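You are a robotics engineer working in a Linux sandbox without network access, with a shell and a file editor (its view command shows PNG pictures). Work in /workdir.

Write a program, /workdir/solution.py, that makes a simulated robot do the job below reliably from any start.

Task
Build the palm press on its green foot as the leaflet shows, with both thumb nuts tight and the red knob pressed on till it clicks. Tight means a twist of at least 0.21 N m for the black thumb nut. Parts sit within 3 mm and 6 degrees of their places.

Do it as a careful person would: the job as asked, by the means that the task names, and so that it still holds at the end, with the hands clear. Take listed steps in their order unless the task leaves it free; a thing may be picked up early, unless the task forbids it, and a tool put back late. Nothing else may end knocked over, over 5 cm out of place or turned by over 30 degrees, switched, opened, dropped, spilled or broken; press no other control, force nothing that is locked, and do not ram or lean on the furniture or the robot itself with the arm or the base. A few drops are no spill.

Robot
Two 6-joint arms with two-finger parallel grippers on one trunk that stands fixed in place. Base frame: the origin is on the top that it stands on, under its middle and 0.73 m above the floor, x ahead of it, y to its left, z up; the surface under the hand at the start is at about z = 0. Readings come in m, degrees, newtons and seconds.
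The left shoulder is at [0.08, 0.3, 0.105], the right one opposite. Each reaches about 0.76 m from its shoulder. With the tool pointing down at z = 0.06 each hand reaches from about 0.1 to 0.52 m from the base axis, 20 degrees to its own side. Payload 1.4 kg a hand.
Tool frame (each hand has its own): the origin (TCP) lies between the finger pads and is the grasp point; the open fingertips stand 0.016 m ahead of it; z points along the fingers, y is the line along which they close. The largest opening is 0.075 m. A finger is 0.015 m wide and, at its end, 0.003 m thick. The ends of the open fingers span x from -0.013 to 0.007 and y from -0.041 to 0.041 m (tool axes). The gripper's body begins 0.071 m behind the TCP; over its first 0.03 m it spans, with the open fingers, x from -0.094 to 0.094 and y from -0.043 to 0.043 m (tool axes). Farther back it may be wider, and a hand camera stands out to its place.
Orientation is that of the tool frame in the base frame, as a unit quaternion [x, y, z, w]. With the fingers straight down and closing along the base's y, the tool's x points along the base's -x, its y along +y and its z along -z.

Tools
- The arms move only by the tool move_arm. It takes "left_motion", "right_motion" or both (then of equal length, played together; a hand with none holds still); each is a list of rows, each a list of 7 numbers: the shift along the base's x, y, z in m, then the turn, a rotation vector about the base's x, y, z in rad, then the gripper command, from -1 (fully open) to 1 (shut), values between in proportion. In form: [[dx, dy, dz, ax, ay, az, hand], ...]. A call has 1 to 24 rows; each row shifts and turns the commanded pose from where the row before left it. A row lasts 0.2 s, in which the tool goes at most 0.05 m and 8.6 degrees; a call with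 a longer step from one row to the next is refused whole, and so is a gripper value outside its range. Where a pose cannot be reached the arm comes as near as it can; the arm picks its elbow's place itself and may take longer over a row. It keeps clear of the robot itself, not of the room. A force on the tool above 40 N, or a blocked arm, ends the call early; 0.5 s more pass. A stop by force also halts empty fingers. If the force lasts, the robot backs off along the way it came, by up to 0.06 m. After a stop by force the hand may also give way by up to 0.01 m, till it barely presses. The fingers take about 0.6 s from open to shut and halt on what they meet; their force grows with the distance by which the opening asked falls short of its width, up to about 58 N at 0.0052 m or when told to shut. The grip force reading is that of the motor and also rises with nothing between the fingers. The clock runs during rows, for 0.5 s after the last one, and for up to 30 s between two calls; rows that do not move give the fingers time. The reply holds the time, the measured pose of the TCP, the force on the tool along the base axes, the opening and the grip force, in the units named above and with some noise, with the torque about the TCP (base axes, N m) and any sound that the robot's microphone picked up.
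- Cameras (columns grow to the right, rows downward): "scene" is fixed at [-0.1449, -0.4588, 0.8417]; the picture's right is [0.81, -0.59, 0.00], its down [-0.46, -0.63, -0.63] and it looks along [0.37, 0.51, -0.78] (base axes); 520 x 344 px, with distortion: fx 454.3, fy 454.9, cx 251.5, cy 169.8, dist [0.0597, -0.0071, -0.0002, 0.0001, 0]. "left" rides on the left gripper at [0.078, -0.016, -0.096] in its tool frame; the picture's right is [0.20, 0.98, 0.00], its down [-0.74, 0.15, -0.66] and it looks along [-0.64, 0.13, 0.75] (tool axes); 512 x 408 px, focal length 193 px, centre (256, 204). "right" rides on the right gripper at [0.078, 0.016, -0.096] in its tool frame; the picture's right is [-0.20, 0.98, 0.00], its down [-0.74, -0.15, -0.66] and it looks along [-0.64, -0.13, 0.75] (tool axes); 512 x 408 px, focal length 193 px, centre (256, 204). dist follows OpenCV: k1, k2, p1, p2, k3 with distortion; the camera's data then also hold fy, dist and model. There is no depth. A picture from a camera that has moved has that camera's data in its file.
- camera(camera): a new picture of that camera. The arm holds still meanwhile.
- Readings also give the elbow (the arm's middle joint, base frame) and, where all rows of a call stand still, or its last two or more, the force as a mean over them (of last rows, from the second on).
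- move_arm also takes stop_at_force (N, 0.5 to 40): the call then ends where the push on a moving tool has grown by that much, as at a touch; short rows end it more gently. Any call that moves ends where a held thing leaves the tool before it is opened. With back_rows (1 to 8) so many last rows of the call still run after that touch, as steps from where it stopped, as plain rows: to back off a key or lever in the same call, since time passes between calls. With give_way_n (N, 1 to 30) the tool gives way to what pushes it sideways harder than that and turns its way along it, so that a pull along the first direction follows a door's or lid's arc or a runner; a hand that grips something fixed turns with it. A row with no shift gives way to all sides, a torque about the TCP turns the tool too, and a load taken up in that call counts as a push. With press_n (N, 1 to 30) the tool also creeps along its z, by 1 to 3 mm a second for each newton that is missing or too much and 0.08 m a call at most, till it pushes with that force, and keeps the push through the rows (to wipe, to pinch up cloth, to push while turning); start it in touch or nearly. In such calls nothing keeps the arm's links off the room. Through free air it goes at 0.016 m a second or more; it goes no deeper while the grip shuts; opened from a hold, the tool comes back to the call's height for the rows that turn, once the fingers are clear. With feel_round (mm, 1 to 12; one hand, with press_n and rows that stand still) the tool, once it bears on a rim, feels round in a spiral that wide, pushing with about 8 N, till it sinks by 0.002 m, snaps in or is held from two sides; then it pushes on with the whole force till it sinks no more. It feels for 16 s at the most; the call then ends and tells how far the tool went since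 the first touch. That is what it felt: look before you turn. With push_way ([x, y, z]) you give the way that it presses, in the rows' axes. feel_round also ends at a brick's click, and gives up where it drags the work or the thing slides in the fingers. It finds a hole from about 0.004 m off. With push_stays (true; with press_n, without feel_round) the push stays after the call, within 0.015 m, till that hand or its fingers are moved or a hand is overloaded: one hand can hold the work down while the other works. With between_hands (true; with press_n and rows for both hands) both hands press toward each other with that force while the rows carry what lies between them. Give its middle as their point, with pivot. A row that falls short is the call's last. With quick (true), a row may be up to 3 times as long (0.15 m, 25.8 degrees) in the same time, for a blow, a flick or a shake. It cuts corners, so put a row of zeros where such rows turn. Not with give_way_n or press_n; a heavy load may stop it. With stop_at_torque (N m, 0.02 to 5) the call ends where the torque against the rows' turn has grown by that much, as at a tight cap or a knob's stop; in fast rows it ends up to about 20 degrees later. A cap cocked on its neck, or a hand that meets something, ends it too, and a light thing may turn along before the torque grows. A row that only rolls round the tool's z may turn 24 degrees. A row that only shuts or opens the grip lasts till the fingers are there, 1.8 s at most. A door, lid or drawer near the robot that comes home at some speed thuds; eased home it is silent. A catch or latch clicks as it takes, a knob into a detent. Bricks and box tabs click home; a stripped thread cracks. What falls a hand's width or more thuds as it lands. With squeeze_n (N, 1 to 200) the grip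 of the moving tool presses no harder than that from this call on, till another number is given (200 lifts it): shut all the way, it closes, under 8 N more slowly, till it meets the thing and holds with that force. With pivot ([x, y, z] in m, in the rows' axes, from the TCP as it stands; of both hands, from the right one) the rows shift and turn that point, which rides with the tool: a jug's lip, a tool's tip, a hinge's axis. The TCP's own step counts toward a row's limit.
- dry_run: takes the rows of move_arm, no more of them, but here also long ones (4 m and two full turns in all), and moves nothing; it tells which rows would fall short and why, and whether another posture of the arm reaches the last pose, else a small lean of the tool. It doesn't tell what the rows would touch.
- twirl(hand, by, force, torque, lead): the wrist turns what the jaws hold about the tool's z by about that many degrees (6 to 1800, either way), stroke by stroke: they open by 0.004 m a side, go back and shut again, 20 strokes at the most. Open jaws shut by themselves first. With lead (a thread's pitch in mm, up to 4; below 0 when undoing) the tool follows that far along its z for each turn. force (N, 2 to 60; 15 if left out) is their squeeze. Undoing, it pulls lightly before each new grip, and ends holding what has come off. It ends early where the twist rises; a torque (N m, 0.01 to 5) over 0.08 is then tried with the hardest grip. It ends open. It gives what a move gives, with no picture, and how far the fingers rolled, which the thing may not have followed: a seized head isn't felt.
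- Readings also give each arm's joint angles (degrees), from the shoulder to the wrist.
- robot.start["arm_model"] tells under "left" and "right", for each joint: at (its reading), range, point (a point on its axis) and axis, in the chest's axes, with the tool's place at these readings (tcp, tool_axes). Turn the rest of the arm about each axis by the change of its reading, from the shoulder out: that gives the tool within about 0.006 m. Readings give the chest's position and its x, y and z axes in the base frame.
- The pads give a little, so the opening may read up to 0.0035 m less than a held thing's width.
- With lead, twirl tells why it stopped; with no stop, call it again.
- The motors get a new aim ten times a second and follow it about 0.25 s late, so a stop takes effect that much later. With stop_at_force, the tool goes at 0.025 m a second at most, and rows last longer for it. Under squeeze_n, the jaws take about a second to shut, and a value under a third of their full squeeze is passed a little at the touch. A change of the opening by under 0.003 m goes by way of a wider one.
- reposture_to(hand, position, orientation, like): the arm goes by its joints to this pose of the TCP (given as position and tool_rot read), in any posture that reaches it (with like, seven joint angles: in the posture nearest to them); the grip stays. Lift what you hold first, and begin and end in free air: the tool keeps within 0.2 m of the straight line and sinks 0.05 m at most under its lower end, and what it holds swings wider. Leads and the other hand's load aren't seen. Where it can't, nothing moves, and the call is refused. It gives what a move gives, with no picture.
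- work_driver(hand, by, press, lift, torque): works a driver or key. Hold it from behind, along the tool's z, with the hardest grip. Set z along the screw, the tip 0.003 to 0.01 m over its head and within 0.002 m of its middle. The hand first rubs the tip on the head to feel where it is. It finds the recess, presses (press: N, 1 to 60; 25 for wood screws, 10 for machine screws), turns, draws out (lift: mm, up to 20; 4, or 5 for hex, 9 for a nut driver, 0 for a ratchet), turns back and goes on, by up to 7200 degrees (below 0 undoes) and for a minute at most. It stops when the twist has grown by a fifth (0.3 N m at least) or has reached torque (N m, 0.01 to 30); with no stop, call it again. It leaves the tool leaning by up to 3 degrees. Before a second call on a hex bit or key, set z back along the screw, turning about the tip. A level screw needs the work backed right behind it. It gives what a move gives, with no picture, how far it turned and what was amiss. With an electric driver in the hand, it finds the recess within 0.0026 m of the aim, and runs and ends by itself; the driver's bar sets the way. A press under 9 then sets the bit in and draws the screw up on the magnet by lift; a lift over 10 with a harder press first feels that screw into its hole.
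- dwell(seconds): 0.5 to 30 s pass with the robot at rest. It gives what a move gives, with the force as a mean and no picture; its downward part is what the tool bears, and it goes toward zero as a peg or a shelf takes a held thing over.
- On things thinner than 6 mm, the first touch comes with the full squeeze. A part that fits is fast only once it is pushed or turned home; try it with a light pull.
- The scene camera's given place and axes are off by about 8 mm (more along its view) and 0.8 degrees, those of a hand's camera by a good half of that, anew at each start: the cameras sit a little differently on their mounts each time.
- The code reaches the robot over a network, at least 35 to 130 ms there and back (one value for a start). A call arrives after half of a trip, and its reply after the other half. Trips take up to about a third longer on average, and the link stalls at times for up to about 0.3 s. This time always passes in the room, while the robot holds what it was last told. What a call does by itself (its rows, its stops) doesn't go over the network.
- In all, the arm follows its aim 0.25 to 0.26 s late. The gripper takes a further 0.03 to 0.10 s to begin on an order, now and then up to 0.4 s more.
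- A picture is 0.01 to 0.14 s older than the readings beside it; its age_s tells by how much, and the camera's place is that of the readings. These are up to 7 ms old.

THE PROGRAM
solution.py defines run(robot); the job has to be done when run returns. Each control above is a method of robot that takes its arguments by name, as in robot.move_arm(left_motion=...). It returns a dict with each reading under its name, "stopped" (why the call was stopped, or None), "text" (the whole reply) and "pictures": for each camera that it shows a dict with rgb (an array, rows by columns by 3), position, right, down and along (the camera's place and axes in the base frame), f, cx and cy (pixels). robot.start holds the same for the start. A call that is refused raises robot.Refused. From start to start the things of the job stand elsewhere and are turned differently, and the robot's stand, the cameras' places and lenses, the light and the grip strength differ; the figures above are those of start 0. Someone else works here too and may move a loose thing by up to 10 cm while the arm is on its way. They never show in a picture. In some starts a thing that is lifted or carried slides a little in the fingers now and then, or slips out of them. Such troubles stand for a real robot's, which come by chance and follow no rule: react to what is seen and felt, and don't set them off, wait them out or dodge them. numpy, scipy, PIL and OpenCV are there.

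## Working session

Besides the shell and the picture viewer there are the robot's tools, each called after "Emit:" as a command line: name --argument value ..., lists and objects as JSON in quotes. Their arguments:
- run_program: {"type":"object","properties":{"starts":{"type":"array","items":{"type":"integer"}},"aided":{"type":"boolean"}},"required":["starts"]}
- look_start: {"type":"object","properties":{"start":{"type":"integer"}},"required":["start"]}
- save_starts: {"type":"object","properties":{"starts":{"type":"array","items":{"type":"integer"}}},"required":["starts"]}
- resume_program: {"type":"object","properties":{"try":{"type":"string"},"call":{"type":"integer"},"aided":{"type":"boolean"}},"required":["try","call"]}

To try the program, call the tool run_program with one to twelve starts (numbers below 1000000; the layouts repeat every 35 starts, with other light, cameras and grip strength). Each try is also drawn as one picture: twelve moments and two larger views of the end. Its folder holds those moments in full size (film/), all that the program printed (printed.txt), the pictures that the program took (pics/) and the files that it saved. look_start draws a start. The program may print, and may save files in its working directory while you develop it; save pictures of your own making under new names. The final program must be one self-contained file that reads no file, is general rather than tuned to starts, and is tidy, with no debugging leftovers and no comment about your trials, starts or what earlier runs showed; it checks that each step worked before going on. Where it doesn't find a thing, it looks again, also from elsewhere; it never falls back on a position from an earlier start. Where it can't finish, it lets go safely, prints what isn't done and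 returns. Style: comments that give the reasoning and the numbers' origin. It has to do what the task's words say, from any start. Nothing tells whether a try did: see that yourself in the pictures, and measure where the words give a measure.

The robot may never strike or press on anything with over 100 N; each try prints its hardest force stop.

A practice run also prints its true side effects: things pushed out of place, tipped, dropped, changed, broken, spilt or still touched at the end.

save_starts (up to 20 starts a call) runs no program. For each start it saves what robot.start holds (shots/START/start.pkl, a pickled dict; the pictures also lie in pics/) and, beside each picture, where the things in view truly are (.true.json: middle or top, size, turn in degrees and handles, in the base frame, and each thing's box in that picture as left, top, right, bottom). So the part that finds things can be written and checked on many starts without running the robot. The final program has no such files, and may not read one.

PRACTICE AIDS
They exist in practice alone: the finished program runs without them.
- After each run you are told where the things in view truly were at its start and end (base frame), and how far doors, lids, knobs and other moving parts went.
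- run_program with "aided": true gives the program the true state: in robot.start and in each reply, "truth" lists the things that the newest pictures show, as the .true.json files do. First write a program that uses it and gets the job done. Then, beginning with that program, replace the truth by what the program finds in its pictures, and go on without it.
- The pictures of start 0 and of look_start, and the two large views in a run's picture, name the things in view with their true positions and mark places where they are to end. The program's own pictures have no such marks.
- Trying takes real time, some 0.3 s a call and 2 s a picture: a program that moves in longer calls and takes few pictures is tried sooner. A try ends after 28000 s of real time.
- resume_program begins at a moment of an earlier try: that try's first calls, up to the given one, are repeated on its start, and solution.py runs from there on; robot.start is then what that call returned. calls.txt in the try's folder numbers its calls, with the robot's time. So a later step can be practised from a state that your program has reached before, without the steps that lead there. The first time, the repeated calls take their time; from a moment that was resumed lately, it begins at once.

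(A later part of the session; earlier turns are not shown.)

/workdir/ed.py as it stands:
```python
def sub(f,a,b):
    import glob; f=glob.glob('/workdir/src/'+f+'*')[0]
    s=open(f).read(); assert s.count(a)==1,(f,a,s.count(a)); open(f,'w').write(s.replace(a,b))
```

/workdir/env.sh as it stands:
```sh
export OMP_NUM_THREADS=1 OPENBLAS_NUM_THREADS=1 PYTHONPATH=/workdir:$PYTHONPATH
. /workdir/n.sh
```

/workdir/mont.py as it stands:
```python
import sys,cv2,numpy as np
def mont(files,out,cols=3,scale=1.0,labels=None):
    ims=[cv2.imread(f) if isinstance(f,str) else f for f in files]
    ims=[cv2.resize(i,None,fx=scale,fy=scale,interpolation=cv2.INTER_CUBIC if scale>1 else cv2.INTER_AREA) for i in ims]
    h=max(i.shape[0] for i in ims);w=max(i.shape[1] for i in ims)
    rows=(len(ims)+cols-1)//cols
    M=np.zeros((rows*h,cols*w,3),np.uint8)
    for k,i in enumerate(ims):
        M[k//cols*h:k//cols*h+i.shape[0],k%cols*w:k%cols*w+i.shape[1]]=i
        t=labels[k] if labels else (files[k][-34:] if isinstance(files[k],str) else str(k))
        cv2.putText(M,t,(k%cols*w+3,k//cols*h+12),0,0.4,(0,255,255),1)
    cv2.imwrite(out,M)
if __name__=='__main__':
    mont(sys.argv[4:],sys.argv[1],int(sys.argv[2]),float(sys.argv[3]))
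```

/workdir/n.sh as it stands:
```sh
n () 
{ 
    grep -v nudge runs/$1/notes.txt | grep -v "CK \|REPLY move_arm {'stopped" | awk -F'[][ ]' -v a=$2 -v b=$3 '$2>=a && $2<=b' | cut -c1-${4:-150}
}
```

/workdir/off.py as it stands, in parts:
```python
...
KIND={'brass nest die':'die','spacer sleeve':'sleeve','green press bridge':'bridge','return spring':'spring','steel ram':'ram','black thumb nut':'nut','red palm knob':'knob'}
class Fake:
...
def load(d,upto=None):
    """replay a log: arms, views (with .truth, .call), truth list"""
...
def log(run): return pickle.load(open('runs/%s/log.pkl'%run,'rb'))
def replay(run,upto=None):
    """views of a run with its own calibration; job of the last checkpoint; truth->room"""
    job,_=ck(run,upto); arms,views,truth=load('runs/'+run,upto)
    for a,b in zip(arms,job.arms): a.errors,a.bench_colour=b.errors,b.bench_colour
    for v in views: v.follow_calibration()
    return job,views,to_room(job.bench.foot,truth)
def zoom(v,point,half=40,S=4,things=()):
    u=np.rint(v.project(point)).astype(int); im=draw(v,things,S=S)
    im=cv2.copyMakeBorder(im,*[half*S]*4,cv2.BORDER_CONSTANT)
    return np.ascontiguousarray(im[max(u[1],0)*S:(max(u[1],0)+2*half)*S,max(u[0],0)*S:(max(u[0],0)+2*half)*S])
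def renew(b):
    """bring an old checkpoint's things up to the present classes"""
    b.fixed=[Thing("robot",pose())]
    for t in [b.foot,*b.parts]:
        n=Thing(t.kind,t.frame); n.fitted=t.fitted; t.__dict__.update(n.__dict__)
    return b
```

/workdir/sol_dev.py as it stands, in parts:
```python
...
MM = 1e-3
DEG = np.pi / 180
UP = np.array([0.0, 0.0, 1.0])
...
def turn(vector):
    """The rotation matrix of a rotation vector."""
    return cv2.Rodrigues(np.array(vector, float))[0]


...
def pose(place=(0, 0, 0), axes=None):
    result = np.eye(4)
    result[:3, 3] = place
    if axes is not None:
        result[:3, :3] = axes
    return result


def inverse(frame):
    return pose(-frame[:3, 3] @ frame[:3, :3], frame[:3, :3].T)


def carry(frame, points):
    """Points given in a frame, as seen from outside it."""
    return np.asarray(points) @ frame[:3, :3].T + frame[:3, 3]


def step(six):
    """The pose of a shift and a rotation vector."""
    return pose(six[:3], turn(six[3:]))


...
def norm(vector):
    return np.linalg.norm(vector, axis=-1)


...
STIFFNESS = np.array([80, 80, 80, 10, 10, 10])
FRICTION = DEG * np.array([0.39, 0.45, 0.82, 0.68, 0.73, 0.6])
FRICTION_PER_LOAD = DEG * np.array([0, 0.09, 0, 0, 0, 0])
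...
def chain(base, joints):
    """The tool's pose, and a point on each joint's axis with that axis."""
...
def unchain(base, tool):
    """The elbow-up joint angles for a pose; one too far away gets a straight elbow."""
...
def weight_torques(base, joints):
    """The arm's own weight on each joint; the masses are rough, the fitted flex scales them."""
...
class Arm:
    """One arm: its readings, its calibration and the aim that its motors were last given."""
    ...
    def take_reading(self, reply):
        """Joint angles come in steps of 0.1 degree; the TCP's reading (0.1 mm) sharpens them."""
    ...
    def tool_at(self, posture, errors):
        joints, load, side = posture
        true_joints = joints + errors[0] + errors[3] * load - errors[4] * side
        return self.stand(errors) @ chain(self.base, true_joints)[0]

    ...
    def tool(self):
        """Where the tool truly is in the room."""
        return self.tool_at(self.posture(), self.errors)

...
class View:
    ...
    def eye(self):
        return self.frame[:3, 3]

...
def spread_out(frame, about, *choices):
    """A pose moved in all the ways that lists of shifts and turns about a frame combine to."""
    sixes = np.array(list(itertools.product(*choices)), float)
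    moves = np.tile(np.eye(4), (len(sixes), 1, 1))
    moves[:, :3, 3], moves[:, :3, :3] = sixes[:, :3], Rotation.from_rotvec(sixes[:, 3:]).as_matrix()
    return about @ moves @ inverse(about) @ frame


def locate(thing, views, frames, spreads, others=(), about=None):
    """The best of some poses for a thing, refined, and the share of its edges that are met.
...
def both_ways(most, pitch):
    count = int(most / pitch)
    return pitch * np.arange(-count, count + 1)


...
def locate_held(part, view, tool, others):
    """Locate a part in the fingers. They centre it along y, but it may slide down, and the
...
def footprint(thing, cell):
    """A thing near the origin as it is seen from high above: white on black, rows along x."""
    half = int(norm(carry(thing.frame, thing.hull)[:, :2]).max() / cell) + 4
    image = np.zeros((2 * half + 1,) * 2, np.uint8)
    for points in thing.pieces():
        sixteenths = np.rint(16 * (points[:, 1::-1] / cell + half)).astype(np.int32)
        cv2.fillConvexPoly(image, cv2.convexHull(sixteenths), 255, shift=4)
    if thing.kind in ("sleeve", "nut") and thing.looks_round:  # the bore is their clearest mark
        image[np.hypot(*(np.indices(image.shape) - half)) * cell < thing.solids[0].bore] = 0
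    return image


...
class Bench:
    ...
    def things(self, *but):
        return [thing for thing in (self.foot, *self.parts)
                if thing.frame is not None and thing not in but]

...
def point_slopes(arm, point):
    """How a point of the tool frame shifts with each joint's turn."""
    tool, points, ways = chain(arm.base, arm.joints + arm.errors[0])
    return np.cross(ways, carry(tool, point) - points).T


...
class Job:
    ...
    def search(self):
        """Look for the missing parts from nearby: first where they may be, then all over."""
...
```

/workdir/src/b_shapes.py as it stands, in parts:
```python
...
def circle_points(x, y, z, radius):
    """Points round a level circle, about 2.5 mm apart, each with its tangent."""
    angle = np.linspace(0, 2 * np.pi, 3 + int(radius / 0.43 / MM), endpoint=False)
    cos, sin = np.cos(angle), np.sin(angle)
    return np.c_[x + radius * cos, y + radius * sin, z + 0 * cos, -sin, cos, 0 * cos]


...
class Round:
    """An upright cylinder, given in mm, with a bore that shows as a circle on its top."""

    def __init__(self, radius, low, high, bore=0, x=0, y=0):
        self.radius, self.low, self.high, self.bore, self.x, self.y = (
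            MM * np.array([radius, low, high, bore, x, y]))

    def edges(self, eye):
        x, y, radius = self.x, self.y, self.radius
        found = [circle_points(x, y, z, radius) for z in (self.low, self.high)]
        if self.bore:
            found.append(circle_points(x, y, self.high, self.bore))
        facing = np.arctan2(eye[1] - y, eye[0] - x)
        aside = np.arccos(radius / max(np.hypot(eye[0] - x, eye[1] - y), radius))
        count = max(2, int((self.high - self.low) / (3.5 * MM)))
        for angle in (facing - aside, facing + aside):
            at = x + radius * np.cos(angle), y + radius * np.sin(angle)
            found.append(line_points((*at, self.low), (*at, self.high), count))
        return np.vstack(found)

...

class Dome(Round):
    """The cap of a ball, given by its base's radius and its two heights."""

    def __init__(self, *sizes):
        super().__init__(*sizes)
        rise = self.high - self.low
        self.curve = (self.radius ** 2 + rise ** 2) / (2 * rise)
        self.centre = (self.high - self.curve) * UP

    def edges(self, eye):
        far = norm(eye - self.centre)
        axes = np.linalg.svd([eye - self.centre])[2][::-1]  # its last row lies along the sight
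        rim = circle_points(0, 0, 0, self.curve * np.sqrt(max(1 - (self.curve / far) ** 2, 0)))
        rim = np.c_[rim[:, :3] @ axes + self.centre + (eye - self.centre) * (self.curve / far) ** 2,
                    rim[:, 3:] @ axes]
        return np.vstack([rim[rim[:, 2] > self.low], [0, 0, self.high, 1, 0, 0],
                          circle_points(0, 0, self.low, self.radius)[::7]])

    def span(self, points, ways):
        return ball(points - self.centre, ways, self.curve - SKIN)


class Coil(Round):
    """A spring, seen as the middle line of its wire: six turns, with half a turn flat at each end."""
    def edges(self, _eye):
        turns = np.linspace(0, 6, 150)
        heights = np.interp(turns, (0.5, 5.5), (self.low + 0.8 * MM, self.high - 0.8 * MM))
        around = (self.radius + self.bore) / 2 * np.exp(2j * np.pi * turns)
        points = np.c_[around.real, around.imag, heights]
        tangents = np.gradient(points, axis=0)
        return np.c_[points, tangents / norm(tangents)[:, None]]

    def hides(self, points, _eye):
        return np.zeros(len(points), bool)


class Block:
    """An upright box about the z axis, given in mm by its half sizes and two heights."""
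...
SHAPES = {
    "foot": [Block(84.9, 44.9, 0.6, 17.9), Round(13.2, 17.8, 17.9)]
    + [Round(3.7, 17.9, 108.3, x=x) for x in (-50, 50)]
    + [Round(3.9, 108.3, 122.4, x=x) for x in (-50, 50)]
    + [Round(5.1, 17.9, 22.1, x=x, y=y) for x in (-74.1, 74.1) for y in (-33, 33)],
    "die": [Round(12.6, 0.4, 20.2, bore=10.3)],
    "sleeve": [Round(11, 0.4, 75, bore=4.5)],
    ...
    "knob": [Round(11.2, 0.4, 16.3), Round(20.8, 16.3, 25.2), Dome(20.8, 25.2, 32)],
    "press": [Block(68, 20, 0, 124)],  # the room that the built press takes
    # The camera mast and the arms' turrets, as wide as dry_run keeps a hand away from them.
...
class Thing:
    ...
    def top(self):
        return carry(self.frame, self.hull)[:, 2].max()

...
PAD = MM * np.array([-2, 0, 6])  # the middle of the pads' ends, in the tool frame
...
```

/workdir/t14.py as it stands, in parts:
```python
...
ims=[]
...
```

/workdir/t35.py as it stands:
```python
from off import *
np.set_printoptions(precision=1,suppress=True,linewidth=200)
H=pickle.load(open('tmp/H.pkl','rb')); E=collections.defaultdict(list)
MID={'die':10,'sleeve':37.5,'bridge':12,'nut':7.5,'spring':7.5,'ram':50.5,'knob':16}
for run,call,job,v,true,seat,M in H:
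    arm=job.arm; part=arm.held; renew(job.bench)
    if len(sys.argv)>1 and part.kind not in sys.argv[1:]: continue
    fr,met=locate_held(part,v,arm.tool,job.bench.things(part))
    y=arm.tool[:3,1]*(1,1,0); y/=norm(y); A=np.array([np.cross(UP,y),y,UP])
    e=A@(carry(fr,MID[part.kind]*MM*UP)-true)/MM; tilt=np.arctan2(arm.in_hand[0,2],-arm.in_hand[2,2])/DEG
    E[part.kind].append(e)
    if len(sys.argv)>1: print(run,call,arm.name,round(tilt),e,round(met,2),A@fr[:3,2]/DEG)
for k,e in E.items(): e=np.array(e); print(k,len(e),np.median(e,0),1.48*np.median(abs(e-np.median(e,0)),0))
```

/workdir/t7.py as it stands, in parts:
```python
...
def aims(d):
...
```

View /workdir/tmp/m.png

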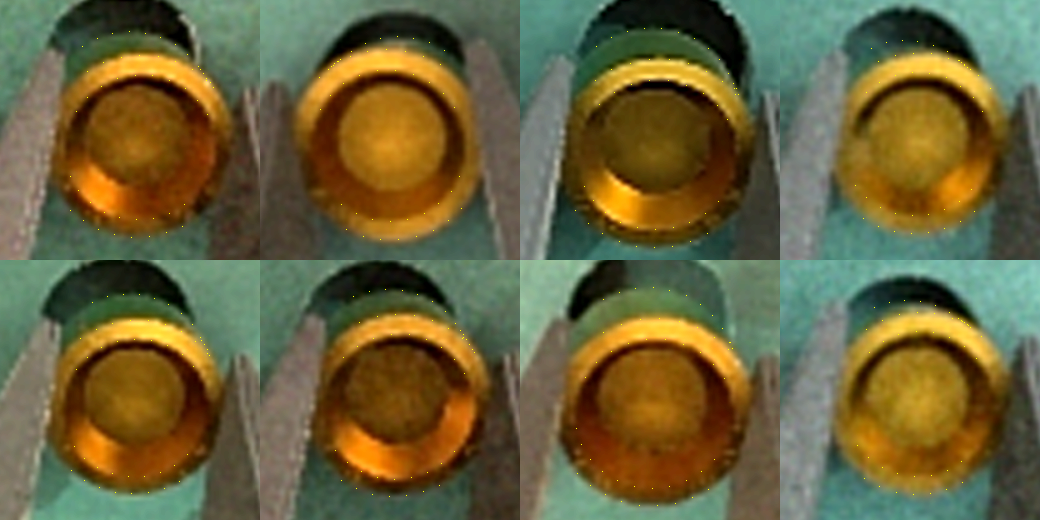

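```bash
cd /workdir && . ./env.sh && python3 - <<'E'
from ed import sub
sub('b_', '''    """An upright cylinder, given in mm, with a bore that shows as a circle on its top."""

    def __init__(self, radius, low, high, bore=0, x=0, y=0):
        self.radius, self.low, self.high, self.bore, self.x, self.y = (
            MM * np.array([radius, low, high, bore, x, y]))
''', '''    """An upright cylinder, given in mm."""

    def __init__(self, radius, low, high, x=0, y=0):
        self.radius, self.low, self.high, self.x, self.y = MM * np.array([radius, low, high, x, y])
''')
sub('b_', '''        if self.bore:
            found.append(circle_points(x, y, self.high, self.bore))
''', '')
sub('b_', '''class Dome(Round):''', '''class Mouth(Round):
    """The rim of a hole in a level face."""

    def __init__(self, radius, height, x=0):
        super().__init__(radius, height, height, x)

    def edges(self, _eye):
        return circle_points(self.x, self.y, self.high, self.radius)

    def hides(self, points, _eye):
        return np.zeros(len(points), bool)


class Dome(Round):''')
sub('b_', '''        around = (self.radius + self.bore) / 2 * np.exp(2j * np.pi * turns)''', '''        around = (self.radius - 0.7 * MM) * np.exp(2j * np.pi * turns)''')
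sub('b_', '''        return np.c_[points, tangents / norm(tangents)[:, None]]

    def hides(self, points, _eye):
        return np.zeros(len(points), bool)
''', '''        return np.c_[points, tangents / norm(tangents)[:, None]]

    hides = Mouth.hides
''')
s=open('src/b_shapes.py').read()
a=s.index('    "die": [Round(12.6'); b=s.index('    "press": [')
s=s[:a]+'''    "die": [Round(13.3, 0, 18.3), Mouth(10.6, 19.2)],
    "sleeve": [Round(11, 0, 75), Mouth(5.5, 0), Mouth(5.5, 75)],
    "bridge": [Block(67.9, 18, 0.4, 16), Round(8.8, 16, 24.2), Mouth(6.6, 0.4), Mouth(6.6, 24.2)]
    + [Mouth(4.2, z, x) for x in (-50, 50) for z in (0.4, 16)],
    "nut": [Round(14.7, 5.3, 15), Round(7.8, 0.4, 5.3), Mouth(4.1, 0.4), Mouth(4.1, 15)],
    "spring": [Coil(11.7, 0, 30)],
    "ram": [Round(5.8, 0.8, 82.4), Round(14, 82.4, 90), Round(4.7, 90, 100.6)],
    "knob": [Round(11.8, 0.1, 16.1), Round(20.9, 16.1, 25.2), Dome(20.9, 25.2, 32.2), Mouth(5.5, 0.1)],
'''+s[b:]
open('src/b_shapes.py','w').write(s)
sub('f_', '''< thing.solids[0].bore] = 0''', '''< thing.solids[-1].radius] = 0''')
E
grep -n "bore" src/*.py; python3 build.py x; python3 t35.py; python3 t35.py ram;  python3 - <<'E'
import glob,re,numpy as np
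ok=[];bad=[]
for f in glob.glob('runs/03[01]*/notes.txt'):
    first=None
    for l in open(f):
        if 'nudge' in l and first is None: first=np.array(re.search(r'nudge \[(.*?)\]',l).group(1).split(),float)
        elif 'not homed' in l: bad.append((f[5:16],l.split(']')[0],first.round(1),re.search(r'homed (\[.*?\])',l).group(1))); first=None
        elif 'homed' in l:
            if first is not None: ok.append(first)
            first=None
ok=np.array(ok); print(len(ok),np.percentile(np.hypot(*ok[:,:2].T),[50,90,99,100]),np.percentile(ok[:,2],[0,1,10,50,90,99,100]))
for b in bad: print(*b)
E
```

```text
src/f_search.py:32:    if thing.kind in ("sleeve", "nut") and thing.looks_round:  # the bore is their clearest mark
die 12 [0.5 0.1 0. ] [0.5 0.6 0.5]
sleeve 22 [-0.3  0.   0.2] [0.4 0.6 0.3]
bridge 10 [ 0.1 -0.1  0.1] [0.8 0.6 0.4]
nut 21 [ 0.  -0.2  0.1] [0.4 0.5 0.7]
spring 10 [ 0.6 -0.5  0.5] [1.  0.3 1.2]
ram 26 [-0.5 -0.1  0.5] [0.9 0.5 0.5]
knob 18 [-0.  -0.3  0.5] [0.4 0.6 0.7]
031_start36 526 right -30 [0.9 0.2 0.6] 0.43 [-1.7 -0.1 57.3]
031_start37 520 left -26 [-2.5 -0.4  0.8] 0.37 [-0.2 -0.1 57.3]
031_start37 556 right -39 [ 0.1 -0.   0.4] 0.42 [-1.7 -0.  57.3]
031_start38 598 left -29 [-0.1 -0.3  0.5] 0.37 [-0.4 -0.1 57.3]
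031_start38 657 right -79 [-0.8 -0.1  1. ] 0.42 [-1.2 -0.2 57.3]
031_start38 693 right -79 [ 1.  -0.1  0.2] 0.44 [-2.2  0.7 57.2]
031_start38 736 right -80 [ 0.4 -0.5 -0.4] 0.47 [-2.5 -0.9 57.2]
031_start40 1018 right -67 [-0.5 -1.9 -0.5] 0.38 [-2.   0.8 57.3]
031_start40 1050 right -72 [-0.6  0.4  0.5] 0.46 [-2.6 -1.1 57.2]
031_start40 1085 right -67 [-2.4 -1.1  0.9] 0.3 [-2.  -1.  57.3]
031_start40 559 right -30 [-0.1 -0.4  1. ] 0.4 [-0.1 -0.1 57.3]
031_start40 697 right -67 [-0.7  0.1 -0.1] 0.38 [-1.5  0.5 57.3]
031_start40 730 right -67 [-0.7  0.3 -0. ] 0.43 [-2.2  0.  57.3]
031_start40 775 right -79 [-2.7 -0.5  0.7] 0.43 [-1.4 -0.  57.3]
031_start40 838 right -72 [0.  0.4 0.1] 0.44 [-2.6 -0.3 57.2]
031_start40 877 left -80 [ 0.1 -0.4  0.6] 0.52 [-1.2  0.  57.3]
031_start40 910 left -73 [-1.9  0.8  0.5] 0.46 [-2.2 -0.6 57.3]
031_start40 946 right -73 [-1.2 -0.4  0.3] 0.38 [-0.7  0.3 57.3]
031_start40 983 right -84 [-0.7 -0.4 -0.1] 0.42 [-1.8  0.  57.3]
031_start43 564 right -32 [4.2 0.2 1.5] 0.4 [-1.9  0.3 57.3]
031_start43 651 right -29 [ 1.5 -0.   1.5] 0.41 [-3.3  0.2 57.2]
031_start44 682 left -29 [-1.1  0.3  0.5] 0.36 [-0.2  0.1 57.3]
031_start55 527 right -30 [0.3 0.4 0.7] 0.44 [-1.1 -0.1 57.3]
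031_start57 643 right -49 [-0.4 -0.  -0.4] 0.41 [-1.  -0.1 57.3]
031_start58 536 right -30 [-0.5 -0.7  0.6] 0.39 [-1.1 -0.  57.3]
031_start66 549 left -29 [0.4 0.3 0.6] 0.4 [-0.9  0.1 57.3]
ram 26 [-0.5 -0.1  0.5] [0.9 0.5 0.5]
384 [1.32215865 2.54718957 3.89296172 4.86144557] [-13.405    -4.63835  -1.3919    0.3165    2.5776    5.55543   7.945  ]
031_start40 [702 1197s [3.3 6.9 8.8] [2.428 6.155 7.869]
031_start40 [735 1239s [5.1 6.3 8.4] [3.776 4.339 5.61 ]
031_start40 [780 1311s [1.6 6.4 8.9] [2.491 2.982 6.677]
031_start40 [843 1402s [2.6 3.  5.4] [1.872 3.069 5.205]
031_start40 [882 1454s [ 3.9 -1.  -0.3] [ 4.25  -2.72   7.411]
031_start40 [915 1494s [ 4.7 -6.   8.9] [ 3.894 -4.151  6.646]
031_start40 [951 1542s [  0.2  -8.3 -15.6] [1.271 3.332 4.874]
031_start40 [988 1587s [ -3.9  -4.8 -15.7] [ -3.906  -3.786 -15.541]
031_start40 [1023 1630s [3.3 8.  8. ] [0.263 4.522 4.158]
031_start40 [1055 1670s [1.4 7.4 9.3] [3.047 3.413 5.506]
031_start40 [1099 1723s [2.2 6.2 7.1] [1.298 0.303 1.809]
031_start40 [1545 2319s [-0.5  1.6  0.5] [ 0.165 -1.9   -0.545]
031_start56 [189 318s [ 5.3 -3.1  2.3] [ 6.248 -2.202  2.399]
031_start38 [187 276s [-0.6 -0.9  2.4] [1.018 0.449 0.438]
031_start38 [391 628s [-2.7  1.1  1.1] [ -0.532  -1.405 -13.088]
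031_start38 [612 998s [  1.1  -2.8 -12.7] [ 1.103 -1.408  0.677]
031_start38 [662 1074s [-1.8  2.8  3.9] [0.726 2.898 5.889]
031_start38 [707 1130s [2.6 3.4 3.5] [-0.286  3.377  3.506]
030_start56 [103 172s [  2.5   0.2 -11.9] [  2.983   0.053 -11.723]
031_start43 [665 1082s [1.8 1.9 2.5] [1.022 0.407 1.561]
031_start37 [525 857s [  3.2  -0.5 -13.1] [  0.259   0.855 -10.811]
031_start37 [570 912s [ 1.5  5.  -6.8] [0.146 1.279 1.535]
031_start60 [348 584s [0.4 3.  5.6] [-2.063 -2.972 -6.753]
031_start57 [657 1150s [0.7 6.1 3.6] [0.923 0.545 1.5  ]
```

```bash
cd /workdir && . ./env.sh && cat > t38.py <<'E'
# payload weight from joint offsets after moves that end at rest
from off import *
np.set_printoptions(precision=2,suppress=True,linewidth=200)
D=collections.defaultdict(list)
for d in sys.argv[1:]:
    L=pickle.load(open(d+'/log.pkl','rb')); R=Fake(L[0][2]); arms={n:Arm(R,n) for n in ('left','right')}
    ev={int(l[1:].split()[0]):l.split()[2:4] for l in open(d+'/notes.txt') if l.split()[2] in ('held',)}
    for i,(n,k,r) in enumerate(L):
        if isinstance(r,str): continue
        if n=='move_arm':
            for a in arms.values():
                if a.name+'_motion' in k:
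                    T=chain(a.base,a.aim)[0]; aims=[a.aim]
                    for row in k[a.name+'_motion']: T=pose(T[:3,3]+row[:3],turn(row[3:6])@T[:3,:3]); aims.append(unchain(a.base,T))
                    a.aim=aims[-1]; a.take_reading(r)
                    if r['stopped'] or 'out of reach' in r['text']: a.aim=a.joints; continue
                    nxt=L[i+1][0]=='camera' if i+1<len(L) else False
                    if nxt and len(aims)>4 and i>95:
                        kind=ev[i+1][1] if i+1 in ev else 'none'
                        mv=aims[-1]-aims[-4]; side=np.sign(mv)
                        fr=FRICTION+FRICTION_PER_LOAD*abs(weight_torques(a.base,a.joints))
                        ex=(a.aim-a.joints-side*fr); s=point_slopes(a,PAD)[2]/STIFFNESS
                        for j in (1,2,3,4):
                            if abs(mv[j])>.5*DEG and np.sign(aims[-2]-aims[-3])[j]==side[j]: D[kind].append((j,s[j]/DEG,ex[j]/DEG,side[j]))
        elif n=='reposture_to':
            a=arms[k['hand']]; a.aim=unchain(a.base,pose(k['position'],Rotation.from_quat(k['orientation']).as_matrix())); a.take_reading(r)
from scipy.optimize import least_squares
kinds=[k for k in D if k!='none']; rows=[];y=[]
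for k,v in D.items():
    for j,s,e,side in v: rows.append(np.r_[[s*(k==q) for q in kinds],np.eye(4)[j-1],side*np.eye(4)[j-1]]); y.append(e)
A,y=np.array(rows),np.array(y); x=least_squares(lambda x:A@x-y,np.zeros(A.shape[1]),loss='soft_l1',f_scale=.2).x
print(dict(zip(kinds,x.round(2))),x[len(kinds):],np.median(abs(A@x-y)),np.sqrt(np.diag(np.linalg.inv(A.T@A)))[:len(kinds)]*.25)
E
python3 t38.py runs/031_start*; cat > tmp/q2.py <<'E'
from off import *
np.set_printoptions(precision=1,suppress=True,linewidth=200)
H=pickle.load(open('tmp/H.pkl','rb'))
new=SHAPES['ram']; old=[Round(5.8, 0.4, 82.2), Round(14, 82.2, 89.6), Round(4.9, 89.6, 100.4)]
for run,call,job,v,true,seat,M in H:
    arm=job.arm; part=arm.held
    if part.kind!='ram': continue
    y=arm.tool[:3,1]*(1,1,0); y/=norm(y); A=np.array([np.cross(UP,y),y,UP]); res=[]
    tilt=np.arctan2(arm.in_hand[0,2],-arm.in_hand[2,2])/DEG
    if tilt<-55: continue
    for sh in (old,new):
        SHAPES['ram']=sh; renew(job.bench); f0=part.frame
        for _ in range(3): part.frame,met=locate_held(part,v,arm.tool,job.bench.things(part))
        res+=[(A@(part.middle-true))[0]/MM,(A@(part.place-true))[0]/MM]; part.frame=f0
    taps=[l.split()[5][:4] for l in open('runs/%s/notes.txt'%run) if 'tap ram' in l and call<int(l[1:].split()[0])<call+45]
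    t=[t for t in v.truth if t['name']=='steel ram'][0]
    print(run,call,np.array(res),t['tilt'],taps)
E
python3 tmp/q2.py
```

```text
{'die': np.float64(0.75), 'sleeve': np.float64(0.48), 'bridge': np.float64(1.13), 'nut': np.float64(0.04), 'spring': np.float64(-0.01), 'ram': np.float64(1.26), 'knob': np.float64(0.19)} [-0.08 -0.16 -0.04 -0.01 -0.07  0.    0.11 -0.1 ] 0.17468725552106304 [0.07 0.08 0.13 0.09 0.12 0.05 0.08]
031_start36 526 [1.2 3.  1.6 3.3] 2 ['8.46']
031_start37 520 [-1.7 -1.6 -2.9 -2.7] 6 []
031_start37 556 [-0.1  1.4 -0.   1.6] 2 ['9.53']
031_start38 598 [-0.3  0.2 -0.1  0.3] 1 ['7.38']
031_start40 559 [0.3 1.2 1.  1.6] 2 ['7.51']
031_start43 564 [3.8 5.7 3.9 5.8] 1 ['-0.7', '-0.5', '-0.6', '-0.6', '-0.5', '-0.6']
031_start43 651 [0.3 1.5 1.9 4.6] 2 ['8.16']
031_start44 682 [-0.3  0.8 -0.9 -0.8] 1 ['-0.1', '0.19', '0.35', '8.17']
031_start55 527 [-0.1  1.1  0.7  1.4] 2 ['7.94']
031_start57 643 [-0.7  0.1  0.6  0.7] 2 ['8.84']
031_start58 536 [-0.9  0.5 -0.4  0.7] 1 ['8.19']
031_start66 549 [0.  0.8 2.2 4.3] 2 ['4.59']
```

```bash
cd /workdir && . ./env.sh; cat > t39.py <<'E'
# error of the pick-time in_hand (no picture) and of variants, at the hover
from off import *
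np.set_printoptions(precision=1,suppress=True,linewidth=200)
H=pickle.load(open('tmp/H.pkl','rb')); E=collections.defaultdict(list)
MID={'die':10,'sleeve':37.5,'bridge':12,'nut':7.5,'spring':7.5,'ram':50.5,'knob':16}
def held(part,view,tool,others,sx,sz,st,wide):
    pads = tool @ pose(PAD)
    level = pads @ pose(axes=turn([0, np.arctan2(-tool[2, 0], -tool[2, 2]), 0]))
    swings = both_ways((15 if part.kind == "bridge" else 2.5) * DEG, 2 * MM / part.reach)
    frames = spread_out(part.frame, level, both_ways(wide * MM, 1.2 * MM), [0], MM * np.arange(-3, 34, 1.5), [0], swings, [0])
    return locate(part, [view], frames, [sx*MM,.3*MM,sz*MM,.3*DEG,st*DEG,.3*DEG], others, level)[0]
V=[(1.5,1.5,1.5,4),(.6,2,1,0),(.35,2,.7,0),(.2,2,.7,0)]
for run,call,job,v,true,seat,M in H:
    arm=job.arm; part=arm.held; renew(job.bench)
    if run.endswith('40') and call>240: continue
    ds=[]
    for l in open('runs/%s/notes.txt'%run):
        if int(l[1:].split()[0])>call: break
        w=l.split()[2]
        if w=='gripped': ds=[]
        if w=='held': ds.append(np.array(l.split('[')[2].split(']')[0].split(),float)*([MM]*3+[DEG]*3))
    ih=arm.in_hand
    for d in ds[::-1]: ih=ih@inverse(step(d))
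    part.frame=arm.tool@ih
    y=arm.tool[:3,1]*(1,1,0); y/=norm(y); A=np.array([np.cross(UP,y),y,UP])
    frs=[part.frame]+[held(part,v,arm.tool,job.bench.things(part),*p) for p in V]
    e=np.array([(A@(carry(fr,MID[part.kind]*MM*UP)-true)/MM)[[0,2]] for fr in frs]); E[part.kind].append(e)
    if part.kind in sys.argv[1:]: print(run,call,e[:,0],e[:,1])
for k,e in E.items(): e=np.array(e); print(k,len(e),'mean x',e[:,:,0].mean(0),'rms x',np.sqrt((e[:,:,0]**2).mean(0)),'z',np.median(e[:,:,1],0))
E
python3 t39.py ram
```

```text
031_start36 526 [-0.4  1.1  0.6  0.4  0.4] [0.3 0.6 0.3 0.2 0.1]
031_start37 520 [ 0.3  0.3 -0.1 -0.2 -0.2] [0.2 0.4 0.2 0.1 0.1]
031_start37 556 [-1.2  0.3 -2.6 -2.7 -2.8] [0.6 0.6 0.5 0.4 0.3]
031_start38 598 [ 0.1 -0.4 -0.2 -0.   0. ] [0.5 0.1 0.3 0.3 0.3]
031_start38 657 [-0.3 -0.6 -0.5 -0.4 -0.4] [1.3 1.1 1.1 1.1 1. ]
031_start38 693 [0.6 0.9 0.6 0.5 0.4] [-0.5 -0.1 -0.1 -0.1 -0.1]
031_start38 736 [-0.1  0.4  0.4  0.4  0.5] [-0.5 -0.4 -0.4 -0.4 -0.4]
031_start43 564 [-1.9  4.  -0.  -0.3 -0.4] [-0.7  1.3 -0.4 -0.5 -0.5]
031_start43 651 [-1.7  1.4 -1.  -1.2 -1.3] [0.8 1.4 0.8 0.7 0.6]
031_start44 682 [-1.4 -2.5 -2.9 -2.9 -2.9] [-0.7  0.2  0.6  0.5  0.5]
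031_start55 527 [-0.5  0.6 -0.1 -0.2 -0.3] [-0.4  0.9  0.5  0.5  0.4]
031_start57 643 [-3.8 -2.4 -5.  -5.1 -5.2] [-0.6 -0.5 -0.7 -0.8 -0.8]
031_start58 536 [-1.3 -0.9 -1.1 -1.2 -1.2] [-0.1  0.2  0.1  0.1  0. ]
031_start66 549 [-0.7 -1.  -1.8 -1.9 -2. ] [-1.  -0.4  0.3  0.2  0.2]
die 12 mean x [0.8 0.4 0.4 0.5 0.6] rms x [1.1 0.7 0.7 0.8 1. ] z [ 0.  -0.2  0.2  0.6  0.9]
sleeve 22 mean x [-0.2 -0.3 -0.1 -0.1 -0.2] rms x [0.8 0.7 0.5 0.6 0.6] z [-0.4  0.   0.1  0.1  0.1]
bridge 9 mean x [0.2 0.4 0.2 0.2 0.1] rms x [0.6 0.7 0.5 0.5 0.5] z [ 0.1 -0.1 -0.1 -0.2 -0.2]
nut 19 mean x [-0.1 -0.4 -0.1 -0.1 -0.1] rms x [0.7 0.7 0.6 0.7 0.7] z [-0.1 -0.3 -0.2 -0.2 -0.2]
spring 9 mean x [-0.8  0.7 -0.5 -0.7 -0.7] rms x [2.  0.9 1.8 1.9 2. ] z [-0.7  0.6 -0.2 -0.5 -0.6]
ram 14 mean x [-0.9  0.1 -1.  -1.1 -1.1] rms x [1.4 1.6 1.8 1.9 1.9] z [-0.3  0.3  0.3  0.2  0.2]
knob 12 mean x [ 0.2 -0.3  0.2  0.2  0.2] rms x [1.1 0.6 0.9 1.  1. ] z [-0.1  0.2  0.3  0.3  0.3]
```

```bash
cd /workdir && . ./env.sh && python3 - <<'E'
from off import *
H=pickle.load(open('tmp/H.pkl','rb')); ims=[]
for run,call,job,v,true,seat,M in H:
    if (run[-2:],call) in (('57',643),('37',556),('44',682),('43',564),('66',549),('58',536)):
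        arm=job.arm; part=arm.held; renew(job.bench); part.frame,met=locate_held(part,v,arm.tool,job.bench.things(part))
        im=zoom(v,part.middle+.01*UP,75,4,[part])[:,150:450]; ims.append(im)
        print(run,call,[t['tilt'] for t in v.truth if t['name']=='steel ram'],np.round(np.arccos(part.frame[2,2])/DEG,1),np.round((arm.joints-arm.target)/DEG,1))
cv2.imwrite('tmp/m.png',np.hstack(ims))
E
```

```text
031_start37 556 [2] 1.7 [-0.1  0.3  0.5  0.8  0.1  0.1]
031_start43 564 [1] 2.0 [-0.   0.5  0.5  0.6 -0.   0. ]
031_start44 682 [1] 0.2 [ 0.3 -0.   0.2  0.6 -0.1 -0.1]
031_start57 643 [2] 1.0 [-0.2  0.3  0.6  0.7  0.1 -0. ]
031_start58 536 [1] 1.1 [-0.5 -0.   0.5  0.2  0.1  0.3]
031_start66 549 [2] 0.9 [ 0.1  0.   0.2  0.6 -0.  -0. ]
```

View /workdir/tmp/m.png

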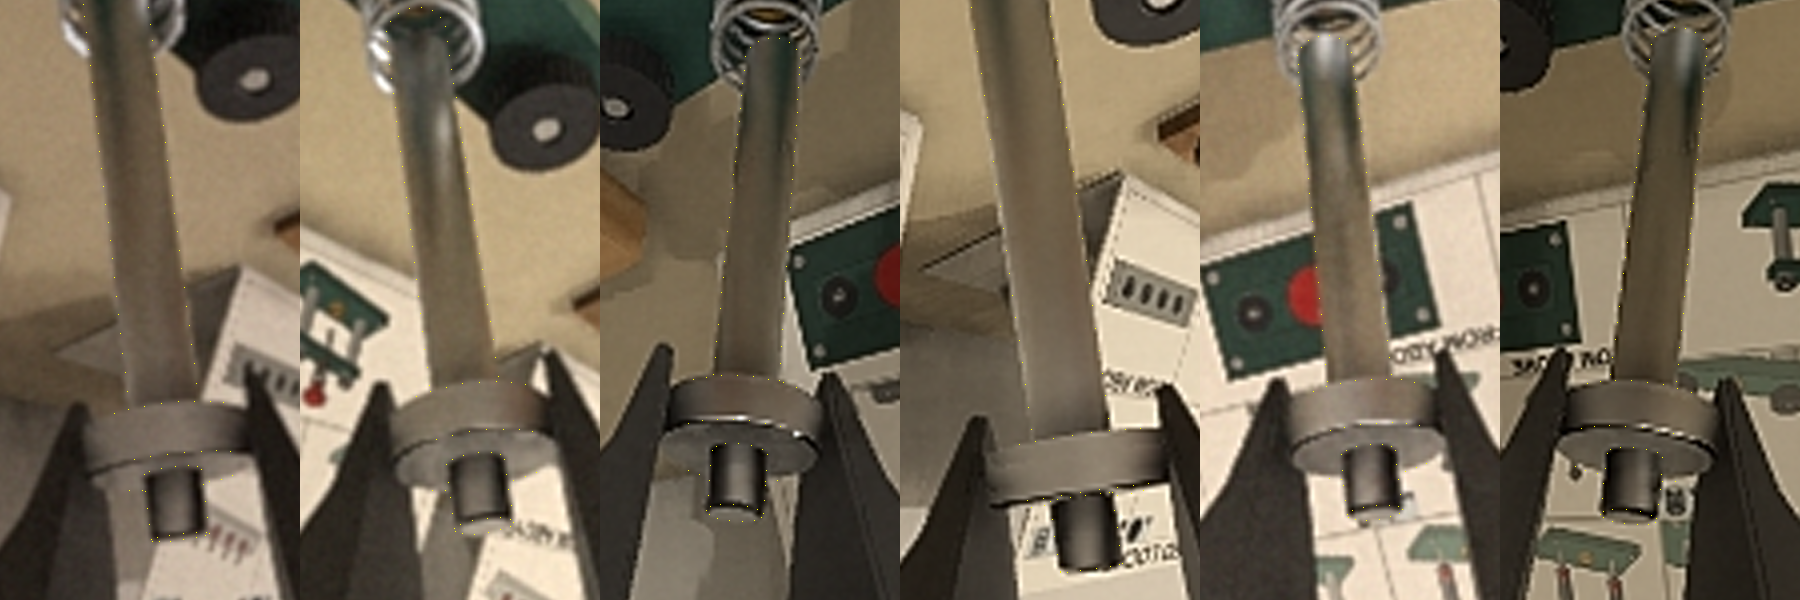

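```bash
cd /workdir && . ./env.sh && cat > t40.py <<'E'
# sequences of held views from grip on -> tmp/Q.pkl
from off import *
np.set_printoptions(precision=1,suppress=True,linewidth=200)
H=pickle.load(open('tmp/H.pkl','rb')); Q=[]; cache={}
for run,call,job,v,true,seat,M in H:
    if run.endswith('40') and call>240: continue
    if run not in cache: cache={run:(replay(run),log(run))}
    (_,views,_),L=cache[run]; arm=job.arm; part=arm.held
    for l in open('runs/%s/notes.txt'%run):
        c=int(l[1:].split()[0]); w=l.split()[2]
        if c>call+1: break
        if w=='measure': m=c
        if w=='gripped': g=c; ds=[]; cs=[]; m0=m
        if w=='held':
            cs.append(c)
            if c<=call: ds.append(np.array(l.split('[')[2].split(']')[0].split(),float)*([MM]*3+[DEG]*3))
    ih=arm.in_hand
    for d in ds[::-1]: ih=ih@inverse(step(d))
    V={v.call:v for v in views}
    def tr(v,p): 
        ts=[carry(M,t['centre']) for t in v.truth or [] if KIND.get(t['name'])==part.kind]
        return min(ts,key=lambda q:norm(q-p))
    a=V[m0].arm; a.take_reading(L[g][2]); a.aim=a.joints; T0=a.tool
    tools=[a.tool_at(V[c].posture,a.errors) for c in cs]
    trues=[carry(inverse(T0),tr(V[m0],T0[:3,3]))]+[carry(inverse(T),tr(V[c],T[:3,3])) for c,T in zip(cs,tools)]
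    Q.append((run,call,job,ih,[V[c] for c in cs],tools,trues))
pickle.dump(Q,open('tmp/Q.pkl','wb'))
MID={'die':10,'sleeve':37.5,'bridge':12,'nut':7.5,'spring':7.5,'ram':50.5,'knob':16}
for run,call,job,ih,vs,tools,trues in Q:
    k=job.arm.held.kind
    if k in sys.argv[1:]: e=(carry(inverse(ih),trues)-MID[k]*MM*UP)/MM; print(run,call,k,round(np.arctan2(ih[0,2],-ih[2,2])/DEG),'true-est x',-e[:,0],'z',e[:,2])
E
python3 t40.py ram spring
```

```text
031_start36 495 spring -50 true-est x [-0.3  0.4 -0.3 -0.1] z [0.7 0.1 0.6 0.6]
031_start36 526 ram -30 true-est x [0.1 0.1 0.1 0.4] z [ 1.   0.1 -0.3 -0.3]
031_start37 488 spring -20 true-est x [0.8 1.7 2.  2. ] z [ 0.5  0.4  0.2 -0.6]
031_start37 520 ram -30 true-est x [-0.1  0.2 -0.5 -0.3] z [ 0.7  0.4 -0.  -0.2]
031_start37 556 ram -40 true-est x [0.9 0.8 1.3 1.2] z [ 0.8  0.  -0.4 -0.7]
031_start38 569 spring -20 true-est x [-1.9 -1.3 -1.6 -2.1] z [1.  0.6 1.2 0.9]
031_start38 598 ram -30 true-est x [-0.6 -0.  -0.6 -0.1] z [ 0.5 -0.1  0.3 -0.5]
031_start38 657 ram -79 true-est x [ 0.7  0.  -0.3  0.3] z [ 1.   1.7 -0.4 -1.4]
031_start38 693 ram -78 true-est x [-0.3 -0.7 -0.2 -0.6] z [1.5 2.8 0.7 0.5]
031_start38 736 ram -78 true-est x [-0.3 -0.9 -0.8  0.1] z [0.4 1.3 0.7 0.5]
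031_start43 504 spring -20 true-est x [-0.7  0.6  3.4  3.1] z [1.6 1.1 0.6 0.6]
031_start43 564 ram -30 true-est x [1.8 2.4 1.4 1.9] z [ 0.3 -0.1 -0.5  0.7]
031_start43 651 ram -30 true-est x [1.  1.3 0.7 1.6] z [ 1.2 -0.3 -0.4 -0.8]
031_start44 655 spring -10 true-est x [1.2 1.3 0.3 0.3] z [ 0.7  0.4 -0.4  0. ]
031_start44 682 ram -30 true-est x [2.2 1.7 1.  1.5] z [ 0.8 -0.1  1.   0.7]
031_start55 501 spring -20 true-est x [3.  1.1 1.2 0.7] z [1.2 0.9 1.1 0.4]
031_start55 527 ram -30 true-est x [0.6 0.7 0.2 0.5] z [1.9 1.2 0.5 0.4]
031_start57 611 spring -10 true-est x [-1.3 -0.1 -1.3 -1.3] z [1.  0.1 0.9 0.9]
031_start57 643 ram -50 true-est x [4.1 3.4 3.3 3.8] z [ 0.9  0.5 -0.3  0.5]
031_start58 510 spring -10 true-est x [5.8 5.8 3.3 4. ] z [2.  1.3 3.  2.9]
031_start58 536 ram -30 true-est x [1.1 1.7 1.5 1.3] z [0.8 0.2 0.2 0.1]
031_start66 514 spring -30 true-est x [-0.8 -0.6 -1.1  0.4] z [0.9 0.7 2.9 1.2]
031_start66 549 ram -30 true-est x [-0.   0.7  0.9  0.7] z [1.8 1.2 0.5 1. ]
```

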